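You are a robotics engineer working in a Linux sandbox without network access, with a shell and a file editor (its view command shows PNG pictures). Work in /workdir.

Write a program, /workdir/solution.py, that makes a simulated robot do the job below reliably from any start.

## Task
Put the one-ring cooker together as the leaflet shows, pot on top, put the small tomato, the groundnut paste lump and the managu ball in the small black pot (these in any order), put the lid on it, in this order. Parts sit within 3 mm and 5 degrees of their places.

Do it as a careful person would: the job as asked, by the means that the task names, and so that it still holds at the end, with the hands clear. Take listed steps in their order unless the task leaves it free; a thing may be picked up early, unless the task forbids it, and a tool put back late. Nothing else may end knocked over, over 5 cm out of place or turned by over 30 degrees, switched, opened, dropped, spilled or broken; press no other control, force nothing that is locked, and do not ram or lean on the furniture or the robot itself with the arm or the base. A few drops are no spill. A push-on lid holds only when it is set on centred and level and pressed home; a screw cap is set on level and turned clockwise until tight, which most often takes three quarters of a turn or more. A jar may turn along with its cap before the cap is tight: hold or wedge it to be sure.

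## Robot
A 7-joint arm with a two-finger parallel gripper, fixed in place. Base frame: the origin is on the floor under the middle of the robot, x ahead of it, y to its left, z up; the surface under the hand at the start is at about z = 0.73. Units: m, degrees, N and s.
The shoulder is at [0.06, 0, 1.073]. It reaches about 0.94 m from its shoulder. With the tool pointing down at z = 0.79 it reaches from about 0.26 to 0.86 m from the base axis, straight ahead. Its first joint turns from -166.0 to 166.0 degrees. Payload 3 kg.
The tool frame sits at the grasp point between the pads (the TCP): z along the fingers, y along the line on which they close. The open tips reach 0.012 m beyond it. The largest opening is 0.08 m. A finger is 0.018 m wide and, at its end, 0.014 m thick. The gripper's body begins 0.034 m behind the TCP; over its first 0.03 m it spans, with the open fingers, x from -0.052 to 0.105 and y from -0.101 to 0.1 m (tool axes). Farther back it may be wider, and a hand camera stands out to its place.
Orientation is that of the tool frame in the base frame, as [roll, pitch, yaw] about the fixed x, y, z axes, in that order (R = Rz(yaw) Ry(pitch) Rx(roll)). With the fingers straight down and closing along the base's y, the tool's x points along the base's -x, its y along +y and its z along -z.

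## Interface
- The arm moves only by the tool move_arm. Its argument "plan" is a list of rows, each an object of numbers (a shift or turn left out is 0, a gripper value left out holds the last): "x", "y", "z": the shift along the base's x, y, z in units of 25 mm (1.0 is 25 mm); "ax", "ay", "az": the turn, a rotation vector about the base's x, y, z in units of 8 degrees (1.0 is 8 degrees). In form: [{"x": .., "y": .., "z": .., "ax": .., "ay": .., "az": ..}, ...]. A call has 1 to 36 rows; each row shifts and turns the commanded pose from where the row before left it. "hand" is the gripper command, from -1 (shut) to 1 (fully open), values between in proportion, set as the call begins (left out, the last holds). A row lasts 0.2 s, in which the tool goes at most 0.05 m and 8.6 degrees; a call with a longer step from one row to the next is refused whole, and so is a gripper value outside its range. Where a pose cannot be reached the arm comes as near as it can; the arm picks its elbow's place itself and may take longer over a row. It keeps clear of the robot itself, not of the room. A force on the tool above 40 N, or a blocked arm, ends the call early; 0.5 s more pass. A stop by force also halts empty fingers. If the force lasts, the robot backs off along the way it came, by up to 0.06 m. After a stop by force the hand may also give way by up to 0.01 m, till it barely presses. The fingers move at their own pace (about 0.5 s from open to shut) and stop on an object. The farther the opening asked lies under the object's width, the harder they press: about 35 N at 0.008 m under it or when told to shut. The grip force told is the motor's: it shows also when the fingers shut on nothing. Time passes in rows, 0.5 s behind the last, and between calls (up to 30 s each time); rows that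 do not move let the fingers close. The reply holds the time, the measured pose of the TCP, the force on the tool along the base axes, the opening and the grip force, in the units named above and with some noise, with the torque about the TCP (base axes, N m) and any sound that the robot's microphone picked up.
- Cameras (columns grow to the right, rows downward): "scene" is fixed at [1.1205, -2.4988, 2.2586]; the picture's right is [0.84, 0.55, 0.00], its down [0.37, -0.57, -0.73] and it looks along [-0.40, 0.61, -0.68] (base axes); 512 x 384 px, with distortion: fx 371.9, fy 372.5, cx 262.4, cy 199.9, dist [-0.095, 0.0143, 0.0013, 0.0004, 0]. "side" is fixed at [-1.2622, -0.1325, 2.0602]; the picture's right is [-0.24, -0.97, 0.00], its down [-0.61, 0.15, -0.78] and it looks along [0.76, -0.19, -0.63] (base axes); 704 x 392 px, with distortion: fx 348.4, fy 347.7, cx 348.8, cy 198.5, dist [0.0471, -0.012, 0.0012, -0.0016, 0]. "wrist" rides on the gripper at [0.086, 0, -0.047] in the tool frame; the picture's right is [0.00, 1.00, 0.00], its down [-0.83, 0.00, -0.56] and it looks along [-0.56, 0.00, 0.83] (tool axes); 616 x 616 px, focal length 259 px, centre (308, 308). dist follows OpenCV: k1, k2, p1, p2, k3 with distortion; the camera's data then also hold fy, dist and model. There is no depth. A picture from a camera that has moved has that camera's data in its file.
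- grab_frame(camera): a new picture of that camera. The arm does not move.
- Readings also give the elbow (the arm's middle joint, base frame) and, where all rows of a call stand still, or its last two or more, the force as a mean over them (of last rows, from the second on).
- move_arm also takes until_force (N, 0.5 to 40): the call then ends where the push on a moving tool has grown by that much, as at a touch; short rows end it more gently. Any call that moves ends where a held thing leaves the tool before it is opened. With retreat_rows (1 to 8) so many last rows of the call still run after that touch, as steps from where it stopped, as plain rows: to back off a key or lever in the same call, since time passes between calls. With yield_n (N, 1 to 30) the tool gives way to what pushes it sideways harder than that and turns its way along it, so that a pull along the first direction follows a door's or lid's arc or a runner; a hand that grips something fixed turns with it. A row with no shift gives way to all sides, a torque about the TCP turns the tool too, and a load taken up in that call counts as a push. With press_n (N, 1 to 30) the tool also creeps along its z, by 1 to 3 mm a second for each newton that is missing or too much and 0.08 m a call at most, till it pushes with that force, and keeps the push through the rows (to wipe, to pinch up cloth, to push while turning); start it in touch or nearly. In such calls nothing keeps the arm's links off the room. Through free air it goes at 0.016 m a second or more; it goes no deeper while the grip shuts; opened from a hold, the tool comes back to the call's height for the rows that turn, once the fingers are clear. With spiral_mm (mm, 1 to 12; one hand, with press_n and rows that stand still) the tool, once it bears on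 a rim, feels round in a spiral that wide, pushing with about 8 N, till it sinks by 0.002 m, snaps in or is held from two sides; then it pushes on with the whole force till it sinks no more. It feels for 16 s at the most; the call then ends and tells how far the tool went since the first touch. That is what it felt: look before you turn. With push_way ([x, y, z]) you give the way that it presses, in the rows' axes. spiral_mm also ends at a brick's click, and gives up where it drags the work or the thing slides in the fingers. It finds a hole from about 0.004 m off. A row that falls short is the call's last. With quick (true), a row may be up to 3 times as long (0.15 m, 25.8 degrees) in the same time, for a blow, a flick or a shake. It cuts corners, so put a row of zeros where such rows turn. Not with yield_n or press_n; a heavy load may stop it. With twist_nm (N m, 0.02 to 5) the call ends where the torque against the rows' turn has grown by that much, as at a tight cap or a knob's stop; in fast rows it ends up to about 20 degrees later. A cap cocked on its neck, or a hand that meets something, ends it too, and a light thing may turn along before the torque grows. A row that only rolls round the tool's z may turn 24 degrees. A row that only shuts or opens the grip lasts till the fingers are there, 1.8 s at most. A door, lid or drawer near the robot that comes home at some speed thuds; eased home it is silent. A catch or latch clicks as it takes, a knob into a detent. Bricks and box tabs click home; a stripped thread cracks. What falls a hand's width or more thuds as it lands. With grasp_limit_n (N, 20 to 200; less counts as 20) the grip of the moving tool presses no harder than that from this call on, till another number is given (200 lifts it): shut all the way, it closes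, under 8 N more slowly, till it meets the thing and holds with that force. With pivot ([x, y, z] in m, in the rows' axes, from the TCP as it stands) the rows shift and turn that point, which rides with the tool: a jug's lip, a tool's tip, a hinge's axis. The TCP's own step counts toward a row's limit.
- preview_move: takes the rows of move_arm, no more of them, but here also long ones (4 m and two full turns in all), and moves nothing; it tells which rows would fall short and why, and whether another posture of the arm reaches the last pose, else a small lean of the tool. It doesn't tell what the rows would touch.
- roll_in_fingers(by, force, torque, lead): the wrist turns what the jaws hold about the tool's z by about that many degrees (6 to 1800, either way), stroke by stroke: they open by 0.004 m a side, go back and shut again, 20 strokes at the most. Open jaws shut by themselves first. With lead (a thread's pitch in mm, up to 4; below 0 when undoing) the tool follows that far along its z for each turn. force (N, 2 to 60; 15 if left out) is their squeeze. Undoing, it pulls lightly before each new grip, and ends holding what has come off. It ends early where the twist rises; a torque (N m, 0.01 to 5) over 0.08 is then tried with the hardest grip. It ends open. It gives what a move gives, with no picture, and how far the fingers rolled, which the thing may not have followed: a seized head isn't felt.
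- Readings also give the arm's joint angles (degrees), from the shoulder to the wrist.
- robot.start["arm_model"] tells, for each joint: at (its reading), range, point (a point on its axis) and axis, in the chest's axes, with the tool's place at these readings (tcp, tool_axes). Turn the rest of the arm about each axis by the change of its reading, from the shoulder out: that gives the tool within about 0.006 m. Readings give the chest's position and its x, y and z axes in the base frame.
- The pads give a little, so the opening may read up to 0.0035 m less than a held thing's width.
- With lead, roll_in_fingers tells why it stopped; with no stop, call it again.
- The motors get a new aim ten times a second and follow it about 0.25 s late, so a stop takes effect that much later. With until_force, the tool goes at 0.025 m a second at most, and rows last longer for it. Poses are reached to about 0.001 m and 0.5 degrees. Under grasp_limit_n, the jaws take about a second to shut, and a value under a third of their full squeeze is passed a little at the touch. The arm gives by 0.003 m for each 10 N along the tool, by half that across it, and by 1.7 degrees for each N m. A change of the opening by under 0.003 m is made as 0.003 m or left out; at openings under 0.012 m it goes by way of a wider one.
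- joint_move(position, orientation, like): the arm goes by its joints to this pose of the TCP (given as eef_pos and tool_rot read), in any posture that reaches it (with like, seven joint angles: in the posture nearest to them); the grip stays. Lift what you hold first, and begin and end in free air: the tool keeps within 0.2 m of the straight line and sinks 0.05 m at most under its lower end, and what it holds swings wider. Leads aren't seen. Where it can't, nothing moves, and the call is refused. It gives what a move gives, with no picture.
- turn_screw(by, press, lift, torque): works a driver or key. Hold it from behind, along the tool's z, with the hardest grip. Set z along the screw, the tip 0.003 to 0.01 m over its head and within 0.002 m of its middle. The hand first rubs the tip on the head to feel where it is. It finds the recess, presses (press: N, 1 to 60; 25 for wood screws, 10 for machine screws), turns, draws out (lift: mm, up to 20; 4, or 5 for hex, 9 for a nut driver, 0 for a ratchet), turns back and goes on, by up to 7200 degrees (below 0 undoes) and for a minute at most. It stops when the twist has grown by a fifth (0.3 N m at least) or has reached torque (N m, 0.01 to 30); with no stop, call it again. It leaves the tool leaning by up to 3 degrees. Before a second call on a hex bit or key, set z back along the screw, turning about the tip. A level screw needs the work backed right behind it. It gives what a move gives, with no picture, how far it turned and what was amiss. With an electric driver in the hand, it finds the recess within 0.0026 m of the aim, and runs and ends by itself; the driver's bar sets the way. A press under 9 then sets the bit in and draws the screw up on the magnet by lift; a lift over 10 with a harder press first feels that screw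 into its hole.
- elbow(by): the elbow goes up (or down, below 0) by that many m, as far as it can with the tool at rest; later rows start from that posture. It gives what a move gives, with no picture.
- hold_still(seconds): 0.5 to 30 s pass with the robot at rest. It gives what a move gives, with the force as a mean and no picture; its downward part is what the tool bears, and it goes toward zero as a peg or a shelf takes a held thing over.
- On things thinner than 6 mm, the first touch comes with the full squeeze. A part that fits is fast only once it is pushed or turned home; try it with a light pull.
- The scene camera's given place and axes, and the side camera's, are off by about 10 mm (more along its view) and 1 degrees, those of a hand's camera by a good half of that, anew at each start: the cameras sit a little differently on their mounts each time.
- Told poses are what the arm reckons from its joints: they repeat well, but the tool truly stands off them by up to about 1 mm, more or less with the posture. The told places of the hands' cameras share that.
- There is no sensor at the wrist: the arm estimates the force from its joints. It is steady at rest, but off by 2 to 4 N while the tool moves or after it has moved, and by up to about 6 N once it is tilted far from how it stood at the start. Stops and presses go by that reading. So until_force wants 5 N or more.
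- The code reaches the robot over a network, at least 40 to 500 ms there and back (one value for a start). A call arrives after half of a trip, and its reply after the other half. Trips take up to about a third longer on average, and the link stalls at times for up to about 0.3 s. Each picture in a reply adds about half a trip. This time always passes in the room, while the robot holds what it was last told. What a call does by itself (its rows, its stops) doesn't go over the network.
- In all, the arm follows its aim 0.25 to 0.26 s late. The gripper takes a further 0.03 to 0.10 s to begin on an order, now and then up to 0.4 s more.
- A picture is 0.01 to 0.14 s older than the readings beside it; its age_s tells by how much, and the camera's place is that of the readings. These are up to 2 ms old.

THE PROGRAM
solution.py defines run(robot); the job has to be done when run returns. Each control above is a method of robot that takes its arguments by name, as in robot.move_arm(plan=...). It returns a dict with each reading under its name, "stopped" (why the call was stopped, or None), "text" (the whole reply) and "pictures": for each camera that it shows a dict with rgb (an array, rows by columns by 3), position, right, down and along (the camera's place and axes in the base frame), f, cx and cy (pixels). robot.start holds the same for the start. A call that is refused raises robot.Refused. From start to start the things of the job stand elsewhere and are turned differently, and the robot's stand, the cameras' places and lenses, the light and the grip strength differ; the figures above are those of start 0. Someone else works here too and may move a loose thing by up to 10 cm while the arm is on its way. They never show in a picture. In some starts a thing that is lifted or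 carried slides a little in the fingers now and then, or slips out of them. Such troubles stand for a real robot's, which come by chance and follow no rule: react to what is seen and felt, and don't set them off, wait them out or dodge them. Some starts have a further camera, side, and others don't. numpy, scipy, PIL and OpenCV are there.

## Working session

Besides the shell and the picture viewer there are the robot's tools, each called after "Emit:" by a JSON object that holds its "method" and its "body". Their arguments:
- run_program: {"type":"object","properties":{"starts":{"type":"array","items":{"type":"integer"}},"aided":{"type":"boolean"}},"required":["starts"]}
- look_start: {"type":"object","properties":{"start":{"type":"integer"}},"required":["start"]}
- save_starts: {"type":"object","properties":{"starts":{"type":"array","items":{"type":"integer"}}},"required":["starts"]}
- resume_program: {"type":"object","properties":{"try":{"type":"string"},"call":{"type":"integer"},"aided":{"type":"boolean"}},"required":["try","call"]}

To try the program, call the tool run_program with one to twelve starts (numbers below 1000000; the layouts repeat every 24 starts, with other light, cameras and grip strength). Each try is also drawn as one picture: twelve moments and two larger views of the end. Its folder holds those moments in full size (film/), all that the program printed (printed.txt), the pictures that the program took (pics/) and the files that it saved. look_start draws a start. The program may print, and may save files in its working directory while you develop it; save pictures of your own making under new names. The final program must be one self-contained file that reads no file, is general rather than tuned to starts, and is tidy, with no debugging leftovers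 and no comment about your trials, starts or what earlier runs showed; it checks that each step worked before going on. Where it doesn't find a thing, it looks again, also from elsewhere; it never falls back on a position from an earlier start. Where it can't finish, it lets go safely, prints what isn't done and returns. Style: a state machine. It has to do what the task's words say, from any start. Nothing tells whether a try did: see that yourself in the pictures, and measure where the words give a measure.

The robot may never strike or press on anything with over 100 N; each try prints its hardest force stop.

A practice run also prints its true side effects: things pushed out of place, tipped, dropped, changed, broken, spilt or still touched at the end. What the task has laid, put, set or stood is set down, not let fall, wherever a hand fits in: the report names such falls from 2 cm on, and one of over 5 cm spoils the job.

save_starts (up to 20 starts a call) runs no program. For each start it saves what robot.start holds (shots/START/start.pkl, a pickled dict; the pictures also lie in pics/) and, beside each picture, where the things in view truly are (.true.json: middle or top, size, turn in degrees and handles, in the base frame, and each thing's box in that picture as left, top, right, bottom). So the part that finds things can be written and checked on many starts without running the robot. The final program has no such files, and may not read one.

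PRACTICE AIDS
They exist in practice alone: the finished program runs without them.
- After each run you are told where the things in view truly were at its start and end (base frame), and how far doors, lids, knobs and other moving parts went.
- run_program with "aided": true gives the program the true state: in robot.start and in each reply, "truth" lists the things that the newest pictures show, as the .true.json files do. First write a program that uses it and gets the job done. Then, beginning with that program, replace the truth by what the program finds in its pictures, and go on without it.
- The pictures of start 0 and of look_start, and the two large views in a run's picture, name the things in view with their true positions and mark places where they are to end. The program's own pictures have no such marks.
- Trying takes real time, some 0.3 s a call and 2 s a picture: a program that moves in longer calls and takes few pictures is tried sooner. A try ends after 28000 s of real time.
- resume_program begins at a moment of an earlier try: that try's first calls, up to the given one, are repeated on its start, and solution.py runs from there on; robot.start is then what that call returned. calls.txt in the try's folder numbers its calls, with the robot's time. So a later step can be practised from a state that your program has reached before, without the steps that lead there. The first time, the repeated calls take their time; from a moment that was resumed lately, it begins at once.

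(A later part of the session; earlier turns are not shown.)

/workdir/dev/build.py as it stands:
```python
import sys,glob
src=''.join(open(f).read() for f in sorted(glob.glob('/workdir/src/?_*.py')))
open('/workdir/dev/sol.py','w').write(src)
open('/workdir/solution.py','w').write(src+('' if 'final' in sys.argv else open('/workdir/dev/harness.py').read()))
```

Emit:
{"method": "run_program", "body": {"starts": [1030,132,156,166,180,181,223,224,225,226,227,228], "aided": true}}

```text
start 1030: the program ran to its end; ended at 518 s after 289 calls; force stops 0; side effects: none; picture: runs/112_start1030/film.png
truly, at the start (base frame, m): burner crown middle [0.802, 0.169, 0.74], turned 13.0 degrees; little burner cap middle [0.876, 0.263, 0.737], turned -110.0 degrees; square pan support middle [0.539, 0.237, 0.753], turned -143.0 degrees; small black pot middle [0.51, -0.288, 0.769], turned 151.0 degrees; small tomato middle [0.523, 0.063, 0.757], turned 20.0 degrees; pot top [0.51, -0.288, 0.734], turned 151.0 degrees; groundnut paste lump middle [0.523, -0.097, 0.755], turned -90.0 degrees; managu ball middle [0.523, -0.016, 0.758], turned -90.0 degrees; steel pot lid middle [0.776, -0.258, 0.75], turned -103.0 degrees; prep board middle [0.523, -0.017, 0.734], turned -90.0 degrees; one-ring cooker middle [0.748, -0.02, 0.769], turned -90.0 degrees
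truly, at the end (base frame, m): burner crown middle [0.75, -0.019, 0.802], turned 16.0 degrees; little burner cap middle [0.751, -0.019, 0.813], turned -170.0 degrees; square pan support middle [0.75, -0.021, 0.811], turned 180.0 degrees; small black pot middle [0.75, -0.02, 0.873], turned 90.0 degrees; small tomato middle [0.728, 0.007, 0.857], turned -30.0 degrees; pot top [0.75, -0.02, 0.838], turned 90.0 degrees; groundnut paste lump middle [0.74, -0.05, 0.855], turned -20.0 degrees; managu ball middle [0.779, -0.01, 0.858], turned -120.0 degrees; steel pot lid middle [0.75, -0.02, 0.926], turned -103.0 degrees; prep board middle [0.523, -0.017, 0.734], turned -90.0 degrees; one-ring cooker middle [0.748, -0.02, 0.769], turned -90.0 degrees
done 8 calls 289 {}

start 132: the program ran to its end; ended at 513 s after 274 calls; force stops 0; side effects: none; picture: runs/112_start132/film.png
truly, at the start (base frame, m): burner crown middle [0.665, -0.447, 0.74], turned -179.0 degrees; little burner cap middle [0.822, -0.42, 0.737], turned 158.0 degrees; square pan support middle [0.446, -0.191, 0.753], turned 138.0 degrees; small black pot middle [0.194, -0.592, 0.769], turned 163.0 degrees; small tomato middle [0.261, -0.271, 0.757], turned 31.0 degrees; pot top [0.194, -0.592, 0.734], turned 163.0 degrees; groundnut paste lump middle [0.292, -0.428, 0.755], turned -79.0 degrees; managu ball middle [0.277, -0.349, 0.758], turned -79.0 degrees; steel pot lid middle [0.391, -0.747, 0.75], turned -135.0 degrees; prep board middle [0.277, -0.35, 0.734], turned -79.0 degrees; one-ring cooker middle [0.515, -0.543, 0.769], turned -135.0 degrees
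truly, at the end (base frame, m): burner crown middle [0.516, -0.544, 0.802], turned -135.0 degrees; little burner cap middle [0.516, -0.545, 0.813], turned 143.0 degrees; square pan support middle [0.517, -0.545, 0.811], turned 135.0 degrees; small black pot middle [0.517, -0.546, 0.873], turned -135.0 degrees; small tomato middle [0.497, -0.522, 0.857], turned -19.0 degrees; pot top [0.517, -0.546, 0.838], turned -135.0 degrees; groundnut paste lump middle [0.551, -0.54, 0.855], turned -69.0 degrees; managu ball middle [0.511, -0.576, 0.858], turned -59.0 degrees; steel pot lid middle [0.517, -0.546, 0.926], turned -136.0 degrees; prep board middle [0.277, -0.35, 0.734], turned -79.0 degrees; one-ring cooker middle [0.515, -0.543, 0.769], turned -135.0 degrees
done 8 calls 274 {}

start 156: the program ran to its end; ended at 533 s after 280 calls; force stops 0; side effects: none; picture: runs/112_start156/film.png
truly, at the start (base frame, m): burner crown middle [0.665, -0.447, 0.74], turned -179.0 degrees; little burner cap middle [0.822, -0.42, 0.737], turned 158.0 degrees; square pan support middle [0.446, -0.191, 0.753], turned 138.0 degrees; small black pot middle [0.195, -0.592, 0.769], turned 163.0 degrees; small tomato middle [0.262, -0.271, 0.757], turned 31.0 degrees; groundnut paste lump middle [0.292, -0.428, 0.755], turned -79.0 degrees; managu ball middle [0.277, -0.348, 0.758], turned -79.0 degrees; steel pot lid middle [0.391, -0.747, 0.75], turned -135.0 degrees; upper burr middle [0.693, -0.106, 0.74], turned -135.0 degrees; crank grip middle [0.739, -0.187, 0.758], turned -135.0 degrees; lower burr middle [0.757, -0.042, 0.737], turned -135.0 degrees
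truly, at the end (base frame, m): burner crown middle [0.516, -0.545, 0.802], turned -135.0 degrees; little burner cap middle [0.517, -0.544, 0.813], turned 143.0 degrees; square pan support middle [0.517, -0.544, 0.811], turned 135.0 degrees; small black pot middle [0.517, -0.545, 0.873], turned -135.0 degrees; small tomato middle [0.523, -0.576, 0.857], turned -49.0 degrees; pot top [0.517, -0.545, 0.838], turned -135.0 degrees; groundnut paste lump middle [0.49, -0.53, 0.855], turned -108.0 degrees; managu ball middle [0.544, -0.525, 0.858], turned -99.0 degrees; steel pot lid middle [0.517, -0.545, 0.926], turned -135.0 degrees; prep board middle [0.277, -0.35, 0.734], turned -79.0 degrees; one-ring cooker middle [0.515, -0.543, 0.769], turned -135.0 degrees
done 8 calls 280 {}

start 166: the program ran to its end; ended at 612 s after 293 calls; force stops 0; side effects: none; picture: runs/112_start166/film.png
truly, at the start (base frame, m): burner crown middle [0.802, 0.169, 0.74], turned 13.0 degrees; little burner cap middle [0.876, 0.263, 0.737], turned -110.0 degrees; square pan support middle [0.539, 0.237, 0.753], turned -143.0 degrees; small black pot middle [0.51, -0.288, 0.769], turned 151.0 degrees; small tomato middle [0.523, 0.063, 0.757], turned 20.0 degrees; pot top [0.51, -0.288, 0.734], turned 151.0 degrees; groundnut paste lump middle [0.523, -0.097, 0.755], turned -90.0 degrees; managu ball middle [0.523, -0.016, 0.758], turned -90.0 degrees; steel pot lid middle [0.776, -0.258, 0.75], turned -103.0 degrees; prep board middle [0.523, -0.017, 0.734], turned -90.0 degrees; one-ring cooker middle [0.748, -0.02, 0.769], turned -90.0 degrees
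truly, at the end (base frame, m): square pan support middle [0.75, -0.02, 0.811], turned 180.0 degrees; small black pot middle [0.751, -0.019, 0.873], turned 87.0 degrees; small tomato middle [0.721, -0.025, 0.857], turned 29.0 degrees; pot top [0.751, -0.019, 0.838], turned 87.0 degrees; groundnut paste lump middle [0.773, -0.046, 0.855], turned -140.0 degrees; managu ball middle [0.761, 0.011, 0.858], turned -70.0 degrees; steel pot lid middle [0.751, -0.019, 0.926], turned -97.0 degrees; prep board middle [0.523, -0.017, 0.734], turned -90.0 degrees; one-ring cooker middle [0.748, -0.02, 0.769], turned -90.0 degrees
done 8 calls 293 {'APPROACH:lid': 2, 'CARRY:lid': 2, 'RECOVER:lid': 1, 'SEARCH:lid': 1}

start 180: the program ran to its end; ended at 664 s after 318 calls; force stops 0; side effects: none; picture: runs/112_start180/film.png
truly, at the start (base frame, m): burner crown middle [0.665, -0.447, 0.74], turned -179.0 degrees; little burner cap middle [0.822, -0.42, 0.737], turned 158.0 degrees; square pan support middle [0.446, -0.191, 0.753], turned 138.0 degrees; small black pot middle [0.195, -0.592, 0.769], turned 163.0 degrees; small tomato middle [0.262, -0.271, 0.757], turned 31.0 degrees; pot top [0.195, -0.592, 0.734], turned 163.0 degrees; groundnut paste lump middle [0.292, -0.428, 0.755], turned -79.0 degrees; managu ball middle [0.277, -0.348, 0.758], turned -79.0 degrees; steel pot lid middle [0.391, -0.747, 0.75], turned -135.0 degrees; prep board middle [0.277, -0.35, 0.734], turned -79.0 degrees; sugar pot lid middle [0.075, -0.909, 0.745], turned -135.0 degrees
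truly, at the end (base frame, m): burner crown middle [0.517, -0.545, 0.802], turned -135.0 degrees; little burner cap middle [0.517, -0.545, 0.813], turned 128.0 degrees; square pan support middle [0.518, -0.544, 0.811], turned 135.0 degrees; small black pot middle [0.518, -0.544, 0.873], turned -135.0 degrees; small tomato middle [0.48, -0.551, 0.856], turned 41.0 degrees; pot top [0.518, -0.544, 0.838], turned -135.0 degrees; groundnut paste lump middle [0.533, -0.571, 0.855], turned -140.0 degrees; managu ball middle [0.527, -0.514, 0.858], turned -69.0 degrees; steel pot lid middle [0.518, -0.544, 0.926], turned -135.0 degrees; prep board middle [0.277, -0.35, 0.734], turned -79.0 degrees; one-ring cooker middle [0.515, -0.543, 0.769], turned -135.0 degrees
done 8 calls 318 {'APPROACH:pan support': 2, 'CARRY:pan support': 2, 'RECOVER:pan support': 1, 'SEARCH:pan support': 1}

start 181: the program ran to its end; ended at 595 s after 345 calls; force stops 0; side effects: none; picture: runs/112_start181/film.png
truly, at the start (base frame, m): burner crown middle [0.839, 0.365, 0.74], turned -79.0 degrees; little burner cap middle [0.801, 0.459, 0.737], turned -50.0 degrees; square pan support middle [0.583, 0.425, 0.753], turned -112.0 degrees; small black pot middle [0.505, -0.059, 0.769], turned -13.0 degrees; small tomato middle [0.427, 0.111, 0.757], turned 155.0 degrees; pot top [0.505, -0.059, 0.734], turned -13.0 degrees; groundnut paste lump middle [0.539, 0.224, 0.755], turned 45.0 degrees; managu ball middle [0.483, 0.167, 0.758], turned 45.0 degrees; steel pot lid middle [0.769, -0.092, 0.75], turned 114.0 degrees; prep board middle [0.483, 0.168, 0.734], turned 45.0 degrees
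truly, at the end (base frame, m): burner crown middle [0.75, 0.18, 0.802], turned -164.0 degrees; little burner cap middle [0.749, 0.18, 0.813], turned -80.0 degrees; square pan support middle [0.749, 0.181, 0.811], turned -90.0 degrees; small black pot middle [0.75, 0.18, 0.873], turned -90.0 degrees; small tomato middle [0.77, 0.205, 0.856], turned -152.0 degrees; pot top [0.75, 0.18, 0.838], turned -90.0 degrees; groundnut paste lump middle [0.719, 0.192, 0.855], turned 26.0 degrees; managu ball middle [0.754, 0.15, 0.858], turned -44.0 degrees; steel pot lid middle [0.75, 0.18, 0.926], turned 114.0 degrees; prep board middle [0.483, 0.168, 0.734], turned 45.0 degrees; one-ring cooker middle [0.748, 0.18, 0.769], turned -90.0 degrees
done 8 calls 345 {'APPROACH:burner crown': 3, 'NUDGE:burner crown': 1}

start 223: the program ran to its end; ended at 575 s after 292 calls; force stops 0; side effects: none; picture: runs/112_start223/film.png
truly, at the start (base frame, m): burner crown middle [0.826, 0.159, 0.74], turned -28.0 degrees; little burner cap middle [0.815, 0.338, 0.737], turned 144.0 degrees; square pan support middle [0.565, 0.234, 0.753], turned -117.0 degrees; small black pot middle [0.492, -0.28, 0.769], turned -98.0 degrees; small tomato middle [0.577, 0.07, 0.757], turned 20.0 degrees; pot top [0.492, -0.28, 0.734], turned -98.0 degrees; groundnut paste lump middle [0.576, -0.09, 0.755], turned -90.0 degrees; managu ball middle [0.577, -0.009, 0.758], turned -90.0 degrees; steel pot lid middle [0.786, -0.295, 0.75], turned -77.0 degrees
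truly, at the end (base frame, m): burner crown middle [0.75, -0.02, 0.802], turned 60.0 degrees; little burner cap middle [0.75, -0.02, 0.813], turned 144.0 degrees; square pan support middle [0.749, -0.021, 0.811], turned -90.0 degrees; small black pot middle [0.75, -0.02, 0.873], turned -90.0 degrees; small tomato middle [0.738, -0.056, 0.856], turned 110.0 degrees; pot top [0.75, -0.02, 0.838], turned -90.0 degrees; groundnut paste lump middle [0.769, 0.003, 0.855], turned -50.0 degrees; managu ball middle [0.712, -0.004, 0.858], turned -130.0 degrees; steel pot lid middle [0.75, -0.019, 0.926], turned -77.0 degrees; prep board middle [0.577, -0.01, 0.734], turned -90.0 degrees; one-ring cooker middle [0.748, -0.02, 0.769], turned -90.0 degrees
done 8 calls 292 {'APPROACH:burner crown': 2, 'SEARCH:burner crown': 1}

start 224: the program ran to its end; ended at 544 s after 279 calls; force stops 0; side effects: none; picture: runs/112_start224/film.png
truly, at the start (base frame, m): burner crown middle [0.383, 0.757, 0.74], turned 158.0 degrees; little burner cap middle [0.473, 0.647, 0.737], turned -114.0 degrees; square pan support middle [0.325, 0.448, 0.753], turned -41.0 degrees; small black pot middle [0.578, 0.138, 0.769], turned -38.0 degrees; small tomato middle [0.476, 0.337, 0.757], turned -15.0 degrees; pot top [0.578, 0.138, 0.734], turned -38.0 degrees; groundnut paste lump middle [0.384, 0.206, 0.755], turned -125.0 degrees; managu ball middle [0.431, 0.273, 0.758], turned -125.0 degrees; steel pot lid middle [0.803, 0.364, 0.75], turned -137.0 degrees; upper burr middle [0.177, 0.693, 0.74], turned -45.0 degrees; crank grip middle [0.258, 0.739, 0.758], turned -45.0 degrees; prep board middle [0.43, 0.271, 0.734], turned -125.0 degrees; lower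 burr middle [0.113, 0.757, 0.737], turned -45.0 degrees; spacer collar middle [0.212, 0.785, 0.745], turned -45.0 degrees
truly, at the end (base frame, m): burner crown middle [0.615, 0.516, 0.802], turned 104.0 degrees; little burner cap middle [0.615, 0.516, 0.813], turned -115.0 degrees; square pan support middle [0.614, 0.516, 0.811], turned -45.0 degrees; small black pot middle [0.615, 0.516, 0.873], turned -45.0 degrees; small tomato middle [0.642, 0.508, 0.856], turned -45.0 degrees; pot top [0.615, 0.516, 0.838], turned -45.0 degrees; groundnut paste lump middle [0.609, 0.55, 0.855], turned -25.0 degrees; managu ball middle [0.588, 0.502, 0.858], turned -115.0 degrees; steel pot lid middle [0.615, 0.516, 0.926], turned -137.0 degrees; prep board middle [0.43, 0.271, 0.734], turned -125.0 degrees
done 8 calls 279 {}

start 225: the program ran to its end; ended at 494 s after 279 calls; force stops 0; side effects: none; picture: runs/112_start225/film.png
truly, at the start (base frame, m): burner crown middle [0.893, 0.273, 0.74], turned -89.0 degrees; little burner cap middle [0.787, 0.199, 0.737], turned -87.0 degrees; square pan support middle [0.54, 0.197, 0.753], turned -87.0 degrees; small black pot middle [0.526, -0.267, 0.769], turned -15.0 degrees; small tomato middle [0.548, 0.051, 0.757], turned 17.0 degrees; pot top [0.526, -0.267, 0.734], turned -15.0 degrees; groundnut paste lump middle [0.539, -0.109, 0.755], turned -93.0 degrees; managu ball middle [0.544, -0.028, 0.758], turned -93.0 degrees; steel pot lid middle [0.79, -0.258, 0.75], turned -82.0 degrees; prep board middle [0.544, -0.029, 0.734], turned -93.0 degrees; one-ring cooker middle [0.748, -0.02, 0.769], turned -90.0 degrees
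truly, at the end (base frame, m): burner crown middle [0.75, -0.021, 0.802], turned -105.0 degrees; square pan support middle [0.751, -0.019, 0.811], turned -90.0 degrees; small black pot middle [0.75, -0.019, 0.873], turned -90.0 degrees; small tomato middle [0.718, -0.008, 0.856], turned -3.0 degrees; pot top [0.75, -0.019, 0.838], turned -90.0 degrees; managu ball middle [0.777, -0.002, 0.858], turned -103.0 degrees; steel pot lid middle [0.75, -0.019, 0.926], turned -82.0 degrees; prep board middle [0.544, -0.029, 0.734], turned -93.0 degrees; one-ring cooker middle [0.748, -0.02, 0.769], turned -90.0 degrees
done 8 calls 279 {}

start 226: the program ran to its end; ended at 644 s after 315 calls; force stops 0; side effects: none; picture: runs/112_start226/film.png
truly, at the start (base frame, m): burner crown middle [0.676, -0.427, 0.74], turned -6.0 degrees; little burner cap middle [0.831, -0.415, 0.737], turned -61.0 degrees; square pan support middle [0.589, -0.261, 0.753], turned -131.0 degrees; small black pot middle [0.208, -0.566, 0.769], turned -54.0 degrees; small tomato middle [0.337, -0.274, 0.757], turned 32.0 degrees; pot top [0.208, -0.566, 0.734], turned -54.0 degrees; groundnut paste lump middle [0.369, -0.43, 0.755], turned -78.0 degrees; managu ball middle [0.353, -0.351, 0.758], turned -78.0 degrees; steel pot lid middle [0.362, -0.74, 0.75], turned -133.0 degrees; prep board middle [0.353, -0.352, 0.734], turned -78.0 degrees; one-ring cooker middle [0.515, -0.543, 0.769], turned -135.0 degrees
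truly, at the end (base frame, m): square pan support middle [0.516, -0.545, 0.811], turned -135.0 degrees; small black pot middle [0.517, -0.544, 0.873], turned 44.0 degrees; small tomato middle [0.485, -0.539, 0.856], turned 22.0 degrees; pot top [0.517, -0.544, 0.838], turned 44.0 degrees; managu ball middle [0.541, -0.524, 0.858], turned -108.0 degrees; steel pot lid middle [0.517, -0.544, 0.926], turned -131.0 degrees; prep board middle [0.353, -0.352, 0.734], turned -79.0 degrees; one-ring cooker middle [0.515, -0.543, 0.769], turned -135.0 degrees
done 8 calls 315 {}

start 227: the program ran to its end; ended at 570 s after 307 calls; force stops 0; side effects: none; picture: runs/112_start227/film.png
truly, at the start (base frame, m): burner crown middle [0.827, 0.094, 0.74], turned -151.0 degrees; little burner cap middle [0.763, 0.26, 0.737], turned 92.0 degrees; square pan support middle [0.568, 0.194, 0.753], turned 90.0 degrees; small black pot middle [0.474, -0.305, 0.769], turned 18.0 degrees; small tomato middle [0.52, -0.127, 0.757], turned -148.0 degrees; pot top [0.474, -0.305, 0.734], turned 18.0 degrees; groundnut paste lump middle [0.486, 0.029, 0.755], turned 102.0 degrees; managu ball middle [0.503, -0.05, 0.758], turned 102.0 degrees; steel pot lid middle [0.721, -0.319, 0.75], turned -92.0 degrees; prep board middle [0.503, -0.049, 0.734], turned 102.0 degrees; one-ring cooker middle [0.748, -0.07, 0.769], turned -90.0 degrees
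truly, at the end (base frame, m): little burner cap middle [0.749, -0.07, 0.813], turned 95.0 degrees; square pan support middle [0.75, -0.07, 0.811], turned 90.0 degrees; small black pot middle [0.751, -0.07, 0.873], turned 90.0 degrees; small tomato middle [0.733, -0.094, 0.856], turned -98.0 degrees; pot top [0.751, -0.07, 0.838], turned 90.0 degrees; groundnut paste lump middle [0.784, -0.084, 0.855], turned 82.0 degrees; managu ball middle [0.746, -0.04, 0.858], turned 82.0 degrees; steel pot lid middle [0.751, -0.071, 0.926], turned -92.0 degrees; prep board middle [0.503, -0.049, 0.734], turned 102.0 degrees; one-ring cooker middle [0.748, -0.07, 0.769], turned -90.0 degrees
done 8 calls 307 {'APPROACH:burner cap': 2, 'CARRY:burner cap': 2, 'RECOVER:burner cap': 1, 'SEARCH:burner cap': 1}

start 228: the program ran to its end; ended at 709 s after 384 calls; force stops 0; side effects: none; picture: runs/112_start228/film.png
truly, at the start (base frame, m): burner crown middle [0.665, -0.447, 0.74], turned -179.0 degrees; little burner cap middle [0.822, -0.42, 0.737], turned 158.0 degrees; square pan support middle [0.446, -0.191, 0.753], turned 138.0 degrees; small black pot middle [0.195, -0.592, 0.769], turned 163.0 degrees; small tomato middle [0.262, -0.271, 0.757], turned 31.0 degrees; pot top [0.195, -0.592, 0.734], turned 163.0 degrees; groundnut paste lump middle [0.292, -0.428, 0.755], turned -79.0 degrees; managu ball middle [0.277, -0.348, 0.758], turned -79.0 degrees; steel pot lid middle [0.391, -0.747, 0.75], turned -135.0 degrees; prep board middle [0.277, -0.35, 0.734], turned -79.0 degrees
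truly, at the end (base frame, m): burner crown middle [0.517, -0.545, 0.802], turned -91.0 degrees; little burner cap middle [0.517, -0.545, 0.813], turned 143.0 degrees; square pan support middle [0.517, -0.545, 0.811], turned 135.0 degrees; small black pot middle [0.517, -0.544, 0.873], turned -135.0 degrees; small tomato middle [0.491, -0.566, 0.856], turned 71.0 degrees; pot top [0.517, -0.544, 0.838], turned -135.0 degrees; groundnut paste lump middle [0.546, -0.561, 0.855], turned -109.0 degrees; managu ball middle [0.516, -0.513, 0.858], turned -49.0 degrees; steel pot lid middle [0.517, -0.544, 0.926], turned -135.0 degrees; prep board middle [0.277, -0.35, 0.734], turned -79.0 degrees; one-ring cooker middle [0.515, -0.543, 0.769], turned -135.0 degrees
done 8 calls 384 {'APPROACH:burner crown': 2, 'CARRY:burner crown': 2, 'RECOVER:burner crown': 1, 'SEARCH:burner crown': 1, 'APPROACH:burner cap': 3, 'CARRY:burner cap': 2, 'RECOVER:burner cap': 1, 'SEARCH:burner cap': 1, 'APPROACH:upturned burner cap': 3, 'NUDGE:upturned burner cap': 1, 'SEARCH:upturned burner cap': 1, 'CARRY:pot': 2, 'RECOVER:pot': 1, 'APPROACH:lid': 2, 'CARRY:lid': 2, 'RECOVER:lid': 1, 'SEARCH:lid': 1}
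```

```bash
cd /workdir && python3 dev/build.py final && cp solution.py final_v11.py && python3 -c "import solution" && md5sum solution.py && grep -c "harness\|truth" solution.py
```

```text
9de049cd794f43b49cf37bcde519c636  solution.py
0
```

Emit:
{"method": "run_program", "body": {"starts": [2004,2005,2006,2007,2008,2009,2010,2011,2012,2013,2014,2015]}}

```text
start 2004: the program ran to its end; ended at 523 s after 280 calls; force stops 1, the hardest at 40 N; side effects: none; picture: runs/113_start2004/film.png
truly, at the start (base frame, m): burner crown middle [0.665, -0.447, 0.74], turned -179.0 degrees; little burner cap middle [0.822, -0.42, 0.737], turned 158.0 degrees; square pan support middle [0.446, -0.191, 0.753], turned 138.0 degrees; small black pot middle [0.195, -0.592, 0.769], turned 163.0 degrees; small tomato middle [0.262, -0.271, 0.757], turned 31.0 degrees; pot top [0.195, -0.592, 0.734], turned 163.0 degrees; groundnut paste lump middle [0.292, -0.428, 0.755], turned -79.0 degrees; managu ball middle [0.277, -0.348, 0.758], turned -79.0 degrees; steel pot lid middle [0.391, -0.747, 0.75], turned -135.0 degrees; prep board middle [0.277, -0.35, 0.734], turned -79.0 degrees
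truly, at the end (base frame, m): little burner cap middle [0.517, -0.545, 0.813], turned 143.0 degrees; square pan support middle [0.516, -0.544, 0.811], turned 135.0 degrees; small black pot middle [0.516, -0.544, 0.873], turned -135.0 degrees; small tomato middle [0.542, -0.554, 0.856], turned 11.0 degrees; pot top [0.516, -0.544, 0.838], turned -135.0 degrees; groundnut paste lump middle [0.516, -0.509, 0.855], turned 10.0 degrees; managu ball middle [0.49, -0.558, 0.858], turned -109.0 degrees; steel pot lid middle [0.516, -0.544, 0.926], turned -135.0 degrees; prep board middle [0.277, -0.35, 0.734], turned -79.0 degrees; one-ring cooker middle [0.515, -0.543, 0.769], turned -135.0 degrees
The cooker is built, the pot is filled and covered.

start 2005: the program ran to its end; ended at 585 s after 325 calls; force stops 0; side effects: none; picture: runs/113_start2005/film.png
truly, at the start (base frame, m): burner crown middle [0.839, 0.365, 0.74], turned -79.0 degrees; little burner cap middle [0.801, 0.459, 0.737], turned -50.0 degrees; square pan support middle [0.583, 0.425, 0.753], turned -112.0 degrees; small black pot middle [0.505, -0.059, 0.769], turned -13.0 degrees; small tomato middle [0.427, 0.111, 0.757], turned 155.0 degrees; pot top [0.505, -0.059, 0.734], turned -13.0 degrees; groundnut paste lump middle [0.539, 0.224, 0.755], turned 45.0 degrees; managu ball middle [0.483, 0.167, 0.758], turned 45.0 degrees; steel pot lid middle [0.769, -0.092, 0.75], turned 114.0 degrees
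truly, at the end (base frame, m): burner crown middle [0.751, 0.181, 0.802], turned -90.0 degrees; little burner cap middle [0.75, 0.181, 0.813], turned -80.0 degrees; square pan support middle [0.75, 0.18, 0.811], turned -90.0 degrees; small black pot middle [0.75, 0.181, 0.873], turned -92.0 degrees; small tomato middle [0.774, 0.161, 0.856], turned 115.0 degrees; pot top [0.75, 0.181, 0.838], turned -92.0 degrees; groundnut paste lump middle [0.719, 0.17, 0.855], turned 66.0 degrees; managu ball middle [0.75, 0.213, 0.858], turned -54.0 degrees; steel pot lid middle [0.749, 0.181, 0.926], turned 114.0 degrees; prep board middle [0.483, 0.168, 0.734], turned 45.0 degrees; one-ring cooker middle [0.748, 0.18, 0.769], turned -90.0 degrees
The cooker is built, the pot is filled and covered.

start 2006: the program ran to its end; ended at 635 s after 356 calls; force stops 0; side effects: none; picture: runs/113_start2006/film.png
truly, at the start (base frame, m): little burner cap middle [0.909, 0.198, 0.737], turned 72.0 degrees; square pan support middle [0.634, 0.109, 0.753], turned 81.0 degrees; small black pot middle [0.494, -0.364, 0.769], turned 65.0 degrees; small tomato middle [0.4, -0.055, 0.757], turned 111.0 degrees; pot top [0.494, -0.364, 0.734], turned 65.0 degrees; groundnut paste lump middle [0.56, -0.053, 0.755], turned 1.0 degrees; managu ball middle [0.479, -0.054, 0.758], turned 1.0 degrees; steel pot lid middle [0.796, -0.401, 0.75], turned -88.0 degrees; prep board middle [0.48, -0.054, 0.734], turned 1.0 degrees
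truly, at the end (base frame, m): little burner cap middle [0.75, -0.121, 0.813], turned 57.0 degrees; square pan support middle [0.75, -0.12, 0.811], turned 90.0 degrees; small black pot middle [0.75, -0.121, 0.873], turned 90.0 degrees; small tomato middle [0.711, -0.133, 0.857], turned 137.0 degrees; pot top [0.75, -0.121, 0.838], turned 90.0 degrees; groundnut paste lump middle [0.744, -0.09, 0.855], turned -79.0 degrees; managu ball middle [0.776, -0.137, 0.858], turned 11.0 degrees; steel pot lid middle [0.75, -0.121, 0.926], turned -85.0 degrees; prep board middle [0.48, -0.054, 0.734], turned 1.0 degrees; one-ring cooker middle [0.748, -0.12, 0.769], turned -90.0 degrees
The cooker is built, the pot is filled and covered.

start 2007: the program ran to its end; ended at 692 s after 371 calls; force stops 0; side effects: none; picture: runs/113_start2007/film.png
truly, at the start (base frame, m): burner crown middle [0.795, 0.15, 0.74], turned 148.0 degrees; little burner cap middle [0.771, 0.286, 0.737], turned -57.0 degrees; square pan support middle [0.479, 0.243, 0.753], turned 42.0 degrees; small black pot middle [0.447, -0.234, 0.769], turned -175.0 degrees; small tomato middle [0.416, -0.066, 0.757], turned 161.0 degrees; pot top [0.447, -0.234, 0.734], turned -175.0 degrees; groundnut paste lump middle [0.518, 0.057, 0.755], turned 51.0 degrees; managu ball middle [0.466, -0.006, 0.758], turned 51.0 degrees; steel pot lid middle [0.745, -0.261, 0.75], turned -94.0 degrees; prep board middle [0.467, -0.005, 0.734], turned 51.0 degrees
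truly, at the end (base frame, m): burner crown middle [0.75, -0.02, 0.802], turned 150.0 degrees; little burner cap middle [0.749, -0.021, 0.813], turned -57.0 degrees; square pan support middle [0.75, -0.021, 0.811], turned 0.0 degrees; small black pot middle [0.75, -0.021, 0.873], turned -90.0 degrees; small tomato middle [0.719, -0.031, 0.857], turned -179.0 degrees; pot top [0.75, -0.021, 0.838], turned -90.0 degrees; groundnut paste lump middle [0.777, -0.043, 0.855], turned -18.0 degrees; managu ball middle [0.751, 0.017, 0.858], turned 125.0 degrees; steel pot lid middle [0.75, -0.021, 0.926], turned -94.0 degrees; prep board middle [0.467, -0.005, 0.734], turned 51.0 degrees; one-ring cooker middle [0.748, -0.02, 0.769], turned -90.0 degrees
The cooker is built, the pot is filled and covered.

start 2008: the program ran to its end; ended at 576 s after 316 calls; force stops 0; side effects: none; picture: runs/113_start2008/film.png
truly, at the start (base frame, m): burner crown middle [0.847, 0.049, 0.74], turned -25.0 degrees; little burner cap middle [0.912, 0.191, 0.737], turned 77.0 degrees; square pan support middle [0.587, 0.081, 0.753], turned 70.0 degrees; small black pot middle [0.56, -0.441, 0.769], turned -60.0 degrees; small tomato middle [0.602, -0.097, 0.757], turned -10.0 degrees; groundnut paste lump middle [0.521, -0.234, 0.755], turned -120.0 degrees; managu ball middle [0.562, -0.165, 0.758], turned -120.0 degrees; steel pot lid middle [0.796, -0.382, 0.75], turned -89.0 degrees; prep board middle [0.562, -0.166, 0.734], turned -120.0 degrees
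truly, at the end (base frame, m): little burner cap middle [0.801, -0.17, 0.813], turned 46.0 degrees; square pan support middle [0.8, -0.171, 0.811], turned 90.0 degrees; small black pot middle [0.801, -0.171, 0.873], turned 90.0 degrees; small tomato middle [0.811, -0.142, 0.857], turned 59.0 degrees; pot top [0.801, -0.171, 0.838], turned 90.0 degrees; groundnut paste lump middle [0.828, -0.193, 0.855], turned -163.0 degrees; managu ball middle [0.773, -0.184, 0.858], turned -110.0 degrees; steel pot lid middle [0.8, -0.17, 0.926], turned 136.0 degrees; prep board middle [0.562, -0.166, 0.734], turned -120.0 degrees
The cooker is built, the pot is filled and covered.

start 2009: the program ran to its end; ended at 668 s after 318 calls; force stops 0; side effects: none; picture: runs/113_start2009/film.png
truly, at the start (base frame, m): burner crown middle [0.792, 0.428, 0.74], turned 14.0 degrees; little burner cap middle [0.772, 0.312, 0.737], turned -23.0 degrees; square pan support middle [0.587, 0.348, 0.753], turned 94.0 degrees; small black pot middle [0.455, -0.204, 0.769], turned 101.0 degrees; small tomato middle [0.539, 0.171, 0.757], turned 24.0 degrees; groundnut paste lump middle [0.551, 0.012, 0.755], turned -86.0 degrees; managu ball middle [0.545, 0.092, 0.758], turned -86.0 degrees; steel pot lid middle [0.77, -0.206, 0.75], turned 66.0 degrees; prep board middle [0.546, 0.091, 0.734], turned -86.0 degrees; upper burr middle [0.565, 0.515, 0.74], turned -90.0 degrees; crank grip middle [0.655, 0.49, 0.758], turned -90.0 degrees
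truly, at the end (base frame, m): burner crown middle [0.75, 0.08, 0.802], turned 0.0 degrees; little burner cap middle [0.75, 0.08, 0.813], turned -22.0 degrees; square pan support middle [0.751, 0.08, 0.811], turned 90.0 degrees; small black pot middle [0.75, 0.08, 0.873], turned 90.0 degrees; small tomato middle [0.767, 0.107, 0.856], turned 84.0 degrees; pot top [0.75, 0.08, 0.838], turned 90.0 degrees; groundnut paste lump middle [0.717, 0.094, 0.855], turned -105.0 degrees; managu ball middle [0.75, 0.058, 0.858], turned -124.0 degrees; steel pot lid middle [0.751, 0.08, 0.926], turned 67.0 degrees; prep board middle [0.546, 0.091, 0.734], turned -86.0 degrees; one-ring cooker middle [0.748, 0.08, 0.769], turned -90.0 degrees
The cooker is built, the pot is filled and covered.

start 2010: the program ran to its end; ended at 692 s after 352 calls; force stops 1, the hardest at 40 N; side effects: none; picture: runs/113_start2010/film.png
truly, at the start (base frame, m): burner crown middle [0.567, 0.548, 0.74], turned 37.0 degrees; little burner cap middle [0.524, 0.731, 0.737], turned -97.0 degrees; square pan support middle [0.367, 0.482, 0.753], turned 80.0 degrees; small black pot middle [0.697, 0.093, 0.769], turned -138.0 degrees; small tomato middle [0.521, 0.351, 0.757], turned -18.0 degrees; groundnut paste lump middle [0.422, 0.225, 0.755], turned -128.0 degrees; managu ball middle [0.472, 0.289, 0.758], turned -128.0 degrees; steel pot lid middle [0.867, 0.316, 0.75], turned -37.0 degrees; upper burr middle [0.247, 0.622, 0.74], turned -45.0 degrees; crank grip middle [0.329, 0.668, 0.758], turned -45.0 degrees; lower burr middle [0.184, 0.686, 0.737], turned -45.0 degrees; spacer collar middle [0.283, 0.714, 0.745], turned -45.0 degrees; feed worm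 middle [0.238, 0.759, 0.747], turned -45.0 degrees; spindle cap middle [0.387, 0.716, 0.74], turned -45.0 degrees; mill thumb nut middle [0.342, 0.762, 0.739], turned -45.0 degrees; prep board middle [0.471, 0.288, 0.734], turned -128.0 degrees
truly, at the end (base frame, m): square pan support middle [0.686, 0.446, 0.811], turned 45.0 degrees; small black pot middle [0.685, 0.446, 0.873], turned -45.0 degrees; small tomato middle [0.708, 0.427, 0.857], turned -88.0 degrees; pot top [0.685, 0.446, 0.838], turned -45.0 degrees; groundnut paste lump middle [0.69, 0.476, 0.855], turned -52.0 degrees; managu ball middle [0.654, 0.442, 0.858], turned -138.0 degrees; steel pot lid middle [0.685, 0.446, 0.926], turned -38.0 degrees; prep board middle [0.471, 0.288, 0.734], turned -128.0 degrees
The cooker is built, the pot is filled and covered.

start 2011: the program ran to its end; ended at 685 s after 372 calls; force stops 0; side effects: none; picture: runs/113_start2011/film.png
truly, at the start (base frame, m): burner crown middle [0.499, 0.651, 0.74], turned 138.0 degrees; little burner cap middle [0.402, 0.739, 0.737], turned -176.0 degrees; square pan support middle [0.295, 0.546, 0.753], turned -52.0 degrees; small black pot middle [0.657, 0.203, 0.769], turned -148.0 degrees; small tomato middle [0.445, 0.242, 0.757], turned -130.0 degrees; pot top [0.657, 0.203, 0.734], turned -148.0 degrees; groundnut paste lump middle [0.365, 0.38, 0.755], turned 120.0 degrees; managu ball middle [0.405, 0.31, 0.758], turned 120.0 degrees; steel pot lid middle [0.817, 0.376, 0.75], turned -51.0 degrees; upper burr middle [0.177, 0.693, 0.74], turned -45.0 degrees
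truly, at the end (base frame, m): burner crown middle [0.615, 0.516, 0.802], turned 135.0 degrees; little burner cap middle [0.616, 0.516, 0.813], turned 133.0 degrees; square pan support middle [0.616, 0.516, 0.811], turned -45.0 degrees; small black pot middle [0.615, 0.516, 0.873], turned -45.0 degrees; small tomato middle [0.619, 0.487, 0.856], turned -30.0 degrees; pot top [0.615, 0.516, 0.838], turned -45.0 degrees; groundnut paste lump middle [0.647, 0.533, 0.855], turned 150.0 degrees; managu ball middle [0.588, 0.531, 0.858], turned 120.0 degrees; steel pot lid middle [0.615, 0.516, 0.926], turned -66.0 degrees; prep board middle [0.405, 0.311, 0.734], turned 120.0 degrees
The cooker is built, the pot is filled and covered.

start 2012: the program ran to its end; ended at 562 s after 317 calls; force stops 0; side effects: none; picture: runs/113_start2012/film.png
truly, at the start (base frame, m): burner crown middle [0.687, 0.291, 0.74], turned 147.0 degrees; little burner cap middle [0.793, 0.352, 0.737], turned 59.0 degrees; square pan support middle [0.463, 0.347, 0.753], turned 118.0 degrees; small black pot middle [0.553, -0.189, 0.769], turned -53.0 degrees; small tomato middle [0.542, 0.158, 0.757], turned 30.0 degrees; groundnut paste lump middle [0.57, 0.001, 0.755], turned -80.0 degrees; managu ball middle [0.556, 0.081, 0.758], turned -80.0 degrees; steel pot lid middle [0.796, -0.149, 0.75], turned -94.0 degrees; prep board middle [0.556, 0.08, 0.734], turned -80.0 degrees
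truly, at the end (base frame, m): burner crown middle [0.75, 0.08, 0.802], turned -90.0 degrees; little burner cap middle [0.749, 0.081, 0.813], turned 57.0 degrees; square pan support middle [0.75, 0.081, 0.811], turned 90.0 degrees; small black pot middle [0.75, 0.081, 0.873], turned -90.0 degrees; small tomato middle [0.718, 0.106, 0.856], turned -11.0 degrees; pot top [0.75, 0.081, 0.838], turned -90.0 degrees; groundnut paste lump middle [0.744, 0.05, 0.855], turned -10.0 degrees; managu ball middle [0.779, 0.092, 0.858], turned -30.0 degrees; steel pot lid middle [0.75, 0.081, 0.926], turned -94.0 degrees; prep board middle [0.556, 0.08, 0.734], turned -80.0 degrees; one-ring cooker middle [0.748, 0.08, 0.769], turned -90.0 degrees
The cooker is built, the pot is filled and covered.

start 2013: the program ran to its end; ended at 648 s after 345 calls; force stops 0; side effects: none; picture: runs/113_start2013/film.png
truly, at the start (base frame, m): burner crown middle [0.747, 0.103, 0.74], turned -81.0 degrees; little burner cap middle [0.882, 0.238, 0.737], turned -147.0 degrees; square pan support middle [0.593, 0.102, 0.753], turned -172.0 degrees; small black pot middle [0.54, -0.41, 0.769], turned 27.0 degrees; small tomato middle [0.559, -0.106, 0.757], turned -49.0 degrees; groundnut paste lump middle [0.409, -0.162, 0.755], turned -159.0 degrees; managu ball middle [0.485, -0.134, 0.758], turned -159.0 degrees; steel pot lid middle [0.785, -0.39, 0.75], turned -88.0 degrees; upper burr middle [0.565, 0.315, 0.74], turned -90.0 degrees; crank grip middle [0.655, 0.29, 0.758], turned -90.0 degrees; lower burr middle [0.565, 0.405, 0.737], turned -90.0 degrees; spacer collar middle [0.655, 0.355, 0.745], turned -90.0 degrees; feed worm middle [0.655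, 0.418, 0.747], turned -90.0 degrees; spindle cap middle [0.73, 0.282, 0.74], turned -90.0 degrees; mill thumb nut middle [0.73, 0.347, 0.739], turned -90.0 degrees; mill thumb nut middle [0.73, 0.415, 0.739], turned -90.0 degrees
truly, at the end (base frame, m): burner crown middle [0.749, -0.119, 0.802], turned -165.0 degrees; little burner cap middle [0.75, -0.119, 0.813], turned -147.0 degrees; square pan support middle [0.75, -0.121, 0.811], turned 180.0 degrees; small black pot middle [0.75, -0.121, 0.873], turned 90.0 degrees; small tomato middle [0.722, -0.141, 0.856], turned -9.0 degrees; pot top [0.75, -0.121, 0.838], turned 90.0 degrees; groundnut paste lump middle [0.745, -0.09, 0.855], turned 121.0 degrees; managu ball middle [0.78, -0.13, 0.858], turned -178.0 degrees; steel pot lid middle [0.75, -0.121, 0.926], turned -88.0 degrees; prep board middle [0.484, -0.134, 0.734], turned -159.0 degrees; one-ring cooker middle [0.748, -0.12, 0.769], turned -90.0 degrees
The cooker is built, the pot is filled and covered.

start 2014: the program ran to its end; ended at 577 s after 284 calls; force stops 0; side effects: none; picture: runs/113_start2014/film.png
truly, at the start (base frame, m): burner crown middle [0.802, 0.169, 0.74], turned 13.0 degrees; little burner cap middle [0.876, 0.263, 0.737], turned -110.0 degrees; square pan support middle [0.539, 0.237, 0.753], turned -143.0 degrees; small black pot middle [0.51, -0.288, 0.769], turned 151.0 degrees; small tomato middle [0.523, 0.063, 0.757], turned 20.0 degrees; pot top [0.51, -0.288, 0.734], turned 151.0 degrees; groundnut paste lump middle [0.523, -0.097, 0.755], turned -90.0 degrees; managu ball middle [0.523, -0.016, 0.758], turned -90.0 degrees; steel pot lid middle [0.776, -0.258, 0.75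], turned -103.0 degrees
truly, at the end (base frame, m): burner crown middle [0.751, -0.02, 0.802], turned -45.0 degrees; little burner cap middle [0.751, -0.019, 0.813], turned -125.0 degrees; square pan support middle [0.75, -0.02, 0.811], turned -180.0 degrees; small black pot middle [0.75, -0.021, 0.873], turned 90.0 degrees; small tomato middle [0.72, -0.003, 0.856], turned -10.0 degrees; pot top [0.75, -0.021, 0.838], turned 90.0 degrees; managu ball middle [0.761, -0.046, 0.858], turned -20.0 degrees; steel pot lid middle [0.75, -0.02, 0.926], turned -103.0 degrees; prep board middle [0.523, -0.017, 0.734], turned -90.0 degrees; one-ring cooker middle [0.748, -0.02, 0.769], turned -90.0 degrees
The cooker is built, the pot is filled and covered.

start 2015: the program ran to its end; ended at 568 s after 293 calls; force stops 0; side effects: none; picture: runs/113_start2015/film.png
truly, at the start (base frame, m): burner crown middle [0.49, 0.382, 0.74], turned 150.0 degrees; little burner cap middle [0.515, 0.73, 0.737], turned 157.0 degrees; square pan support middle [0.353, 0.611, 0.753], turned -39.0 degrees; small black pot middle [0.613, 0.118, 0.769], turned 101.0 degrees; small tomato middle [0.266, 0.431, 0.757], turned 71.0 degrees; pot top [0.613, 0.118, 0.734], turned 101.0 degrees; groundnut paste lump middle [0.39, 0.33, 0.755], turned -39.0 degrees; managu ball middle [0.328, 0.381, 0.758], turned -39.0 degrees; steel pot lid middle [0.788, 0.312, 0.75], turned -61.0 degrees
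truly, at the end (base frame, m): burner crown middle [0.615, 0.517, 0.802], turned 149.0 degrees; little burner cap middle [0.615, 0.517, 0.813], turned 157.0 degrees; square pan support middle [0.614, 0.516, 0.811], turned -45.0 degrees; small black pot middle [0.615, 0.516, 0.873], turned 135.0 degrees; small tomato middle [0.642, 0.501, 0.857], turned 41.0 degrees; pot top [0.615, 0.516, 0.838], turned 135.0 degrees; groundnut paste lump middle [0.591, 0.507, 0.855], turned -23.0 degrees; managu ball middle [0.615, 0.55, 0.858], turned -49.0 degrees; steel pot lid middle [0.615, 0.517, 0.926], turned -61.0 degrees; prep board middle [0.329, 0.38, 0.734], turned -39.0 degrees
The cooker is built, the pot is filled and covered.
```

```bash
cd /workdir && python3 dev/build.py && grep -v "move_arm$\|grab_frame$\|hold_still$\|elbow$" runs/113_start2004/calls.txt runs/113_start2010/calls.txt | head; grep -l "40 N\|above 40" runs/*/log.txt | tail -20
```

```text
runs/006_start2/log.txt
runs/007_start26/log.txt
runs/009_start50/log.txt
runs/057_start129/log.txt
runs/057_start130/log.txt
runs/073_start147/log.txt
runs/084_start156/log.txt
runs/097_start170/log.txt
```

Emit:
{"method": "run_program", "body": {"starts": [2004,2010], "aided": true}}

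```text
start 2004: the program ran to its end; ended at 525 s after 277 calls; force stops 0; side effects: none; picture: runs/114_start2004/film.png
truly, at the start (base frame, m): burner crown middle [0.665, -0.447, 0.74], turned -179.0 degrees; little burner cap middle [0.822, -0.42, 0.737], turned 158.0 degrees; square pan support middle [0.446, -0.191, 0.753], turned 138.0 degrees; small black pot middle [0.195, -0.592, 0.769], turned 163.0 degrees; small tomato middle [0.262, -0.271, 0.757], turned 31.0 degrees; pot top [0.195, -0.592, 0.734], turned 163.0 degrees; groundnut paste lump middle [0.292, -0.428, 0.755], turned -79.0 degrees; managu ball middle [0.277, -0.348, 0.758], turned -79.0 degrees; steel pot lid middle [0.391, -0.747, 0.75], turned -135.0 degrees; prep board middle [0.277, -0.35, 0.734], turned -79.0 degrees
truly, at the end (base frame, m): little burner cap middle [0.517, -0.544, 0.813], turned 128.0 degrees; square pan support middle [0.516, -0.543, 0.811], turned 135.0 degrees; small black pot middle [0.517, -0.544, 0.873], turned -135.0 degrees; small tomato middle [0.55, -0.549, 0.857], turned 21.0 degrees; pot top [0.517, -0.544, 0.838], turned -135.0 degrees; groundnut paste lump middle [0.505, -0.51, 0.855], turned -150.0 degrees; managu ball middle [0.497, -0.567, 0.858], turned -79.0 degrees; steel pot lid middle [0.517, -0.544, 0.926], turned -135.0 degrees; prep board middle [0.277, -0.35, 0.734], turned -79.0 degrees; one-ring cooker middle [0.515, -0.543, 0.769], turned -135.0 degrees
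done 8 calls 277 {}

start 2010: the program ran to its end; ended at 670 s after 334 calls; force stops 0; side effects: none; picture: runs/114_start2010/film.png
truly, at the start (base frame, m): burner crown middle [0.567, 0.548, 0.74], turned 37.0 degrees; little burner cap middle [0.524, 0.731, 0.737], turned -97.0 degrees; square pan support middle [0.367, 0.482, 0.753], turned 80.0 degrees; small black pot middle [0.697, 0.093, 0.769], turned -138.0 degrees; small tomato middle [0.521, 0.351, 0.757], turned -18.0 degrees; groundnut paste lump middle [0.422, 0.225, 0.755], turned -128.0 degrees; managu ball middle [0.472, 0.289, 0.758], turned -128.0 degrees; steel pot lid middle [0.867, 0.316, 0.75], turned -37.0 degrees; upper burr middle [0.247, 0.622, 0.74], turned -45.0 degrees; crank grip middle [0.329, 0.668, 0.758], turned -45.0 degrees; lower burr middle [0.184, 0.686, 0.737], turned -45.0 degrees; spacer collar middle [0.283, 0.714, 0.745], turned -45.0 degrees; feed worm middle [0.238, 0.759, 0.747], turned -45.0 degrees; spindle cap middle [0.387, 0.716, 0.74], turned -45.0 degrees; mill thumb nut middle [0.342, 0.762, 0.739], turned -45.0 degrees; prep board middle [0.471, 0.288, 0.734], turned -128.0 degrees
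truly, at the end (base frame, m): square pan support middle [0.687, 0.445, 0.811], turned 45.0 degrees; small black pot middle [0.686, 0.446, 0.873], turned -45.0 degrees; small tomato middle [0.662, 0.466, 0.857], turned -88.0 degrees; pot top [0.686, 0.446, 0.838], turned -45.0 degrees; groundnut paste lump middle [0.719, 0.462, 0.855], turned -104.0 degrees; managu ball middle [0.685, 0.415, 0.858], turned -49.0 degrees; steel pot lid middle [0.686, 0.446, 0.926], turned -33.0 degrees; prep board middle [0.471, 0.288, 0.734], turned -128.0 degrees
done 8 calls 334 {'APPROACH:burner cap': 3, 'SEARCH:burner cap': 1, 'CARRY:groundnut paste': 2, 'RECOVER:groundnut paste': 1, 'APPROACH:lid': 4, 'NUDGE:lid': 1}
```

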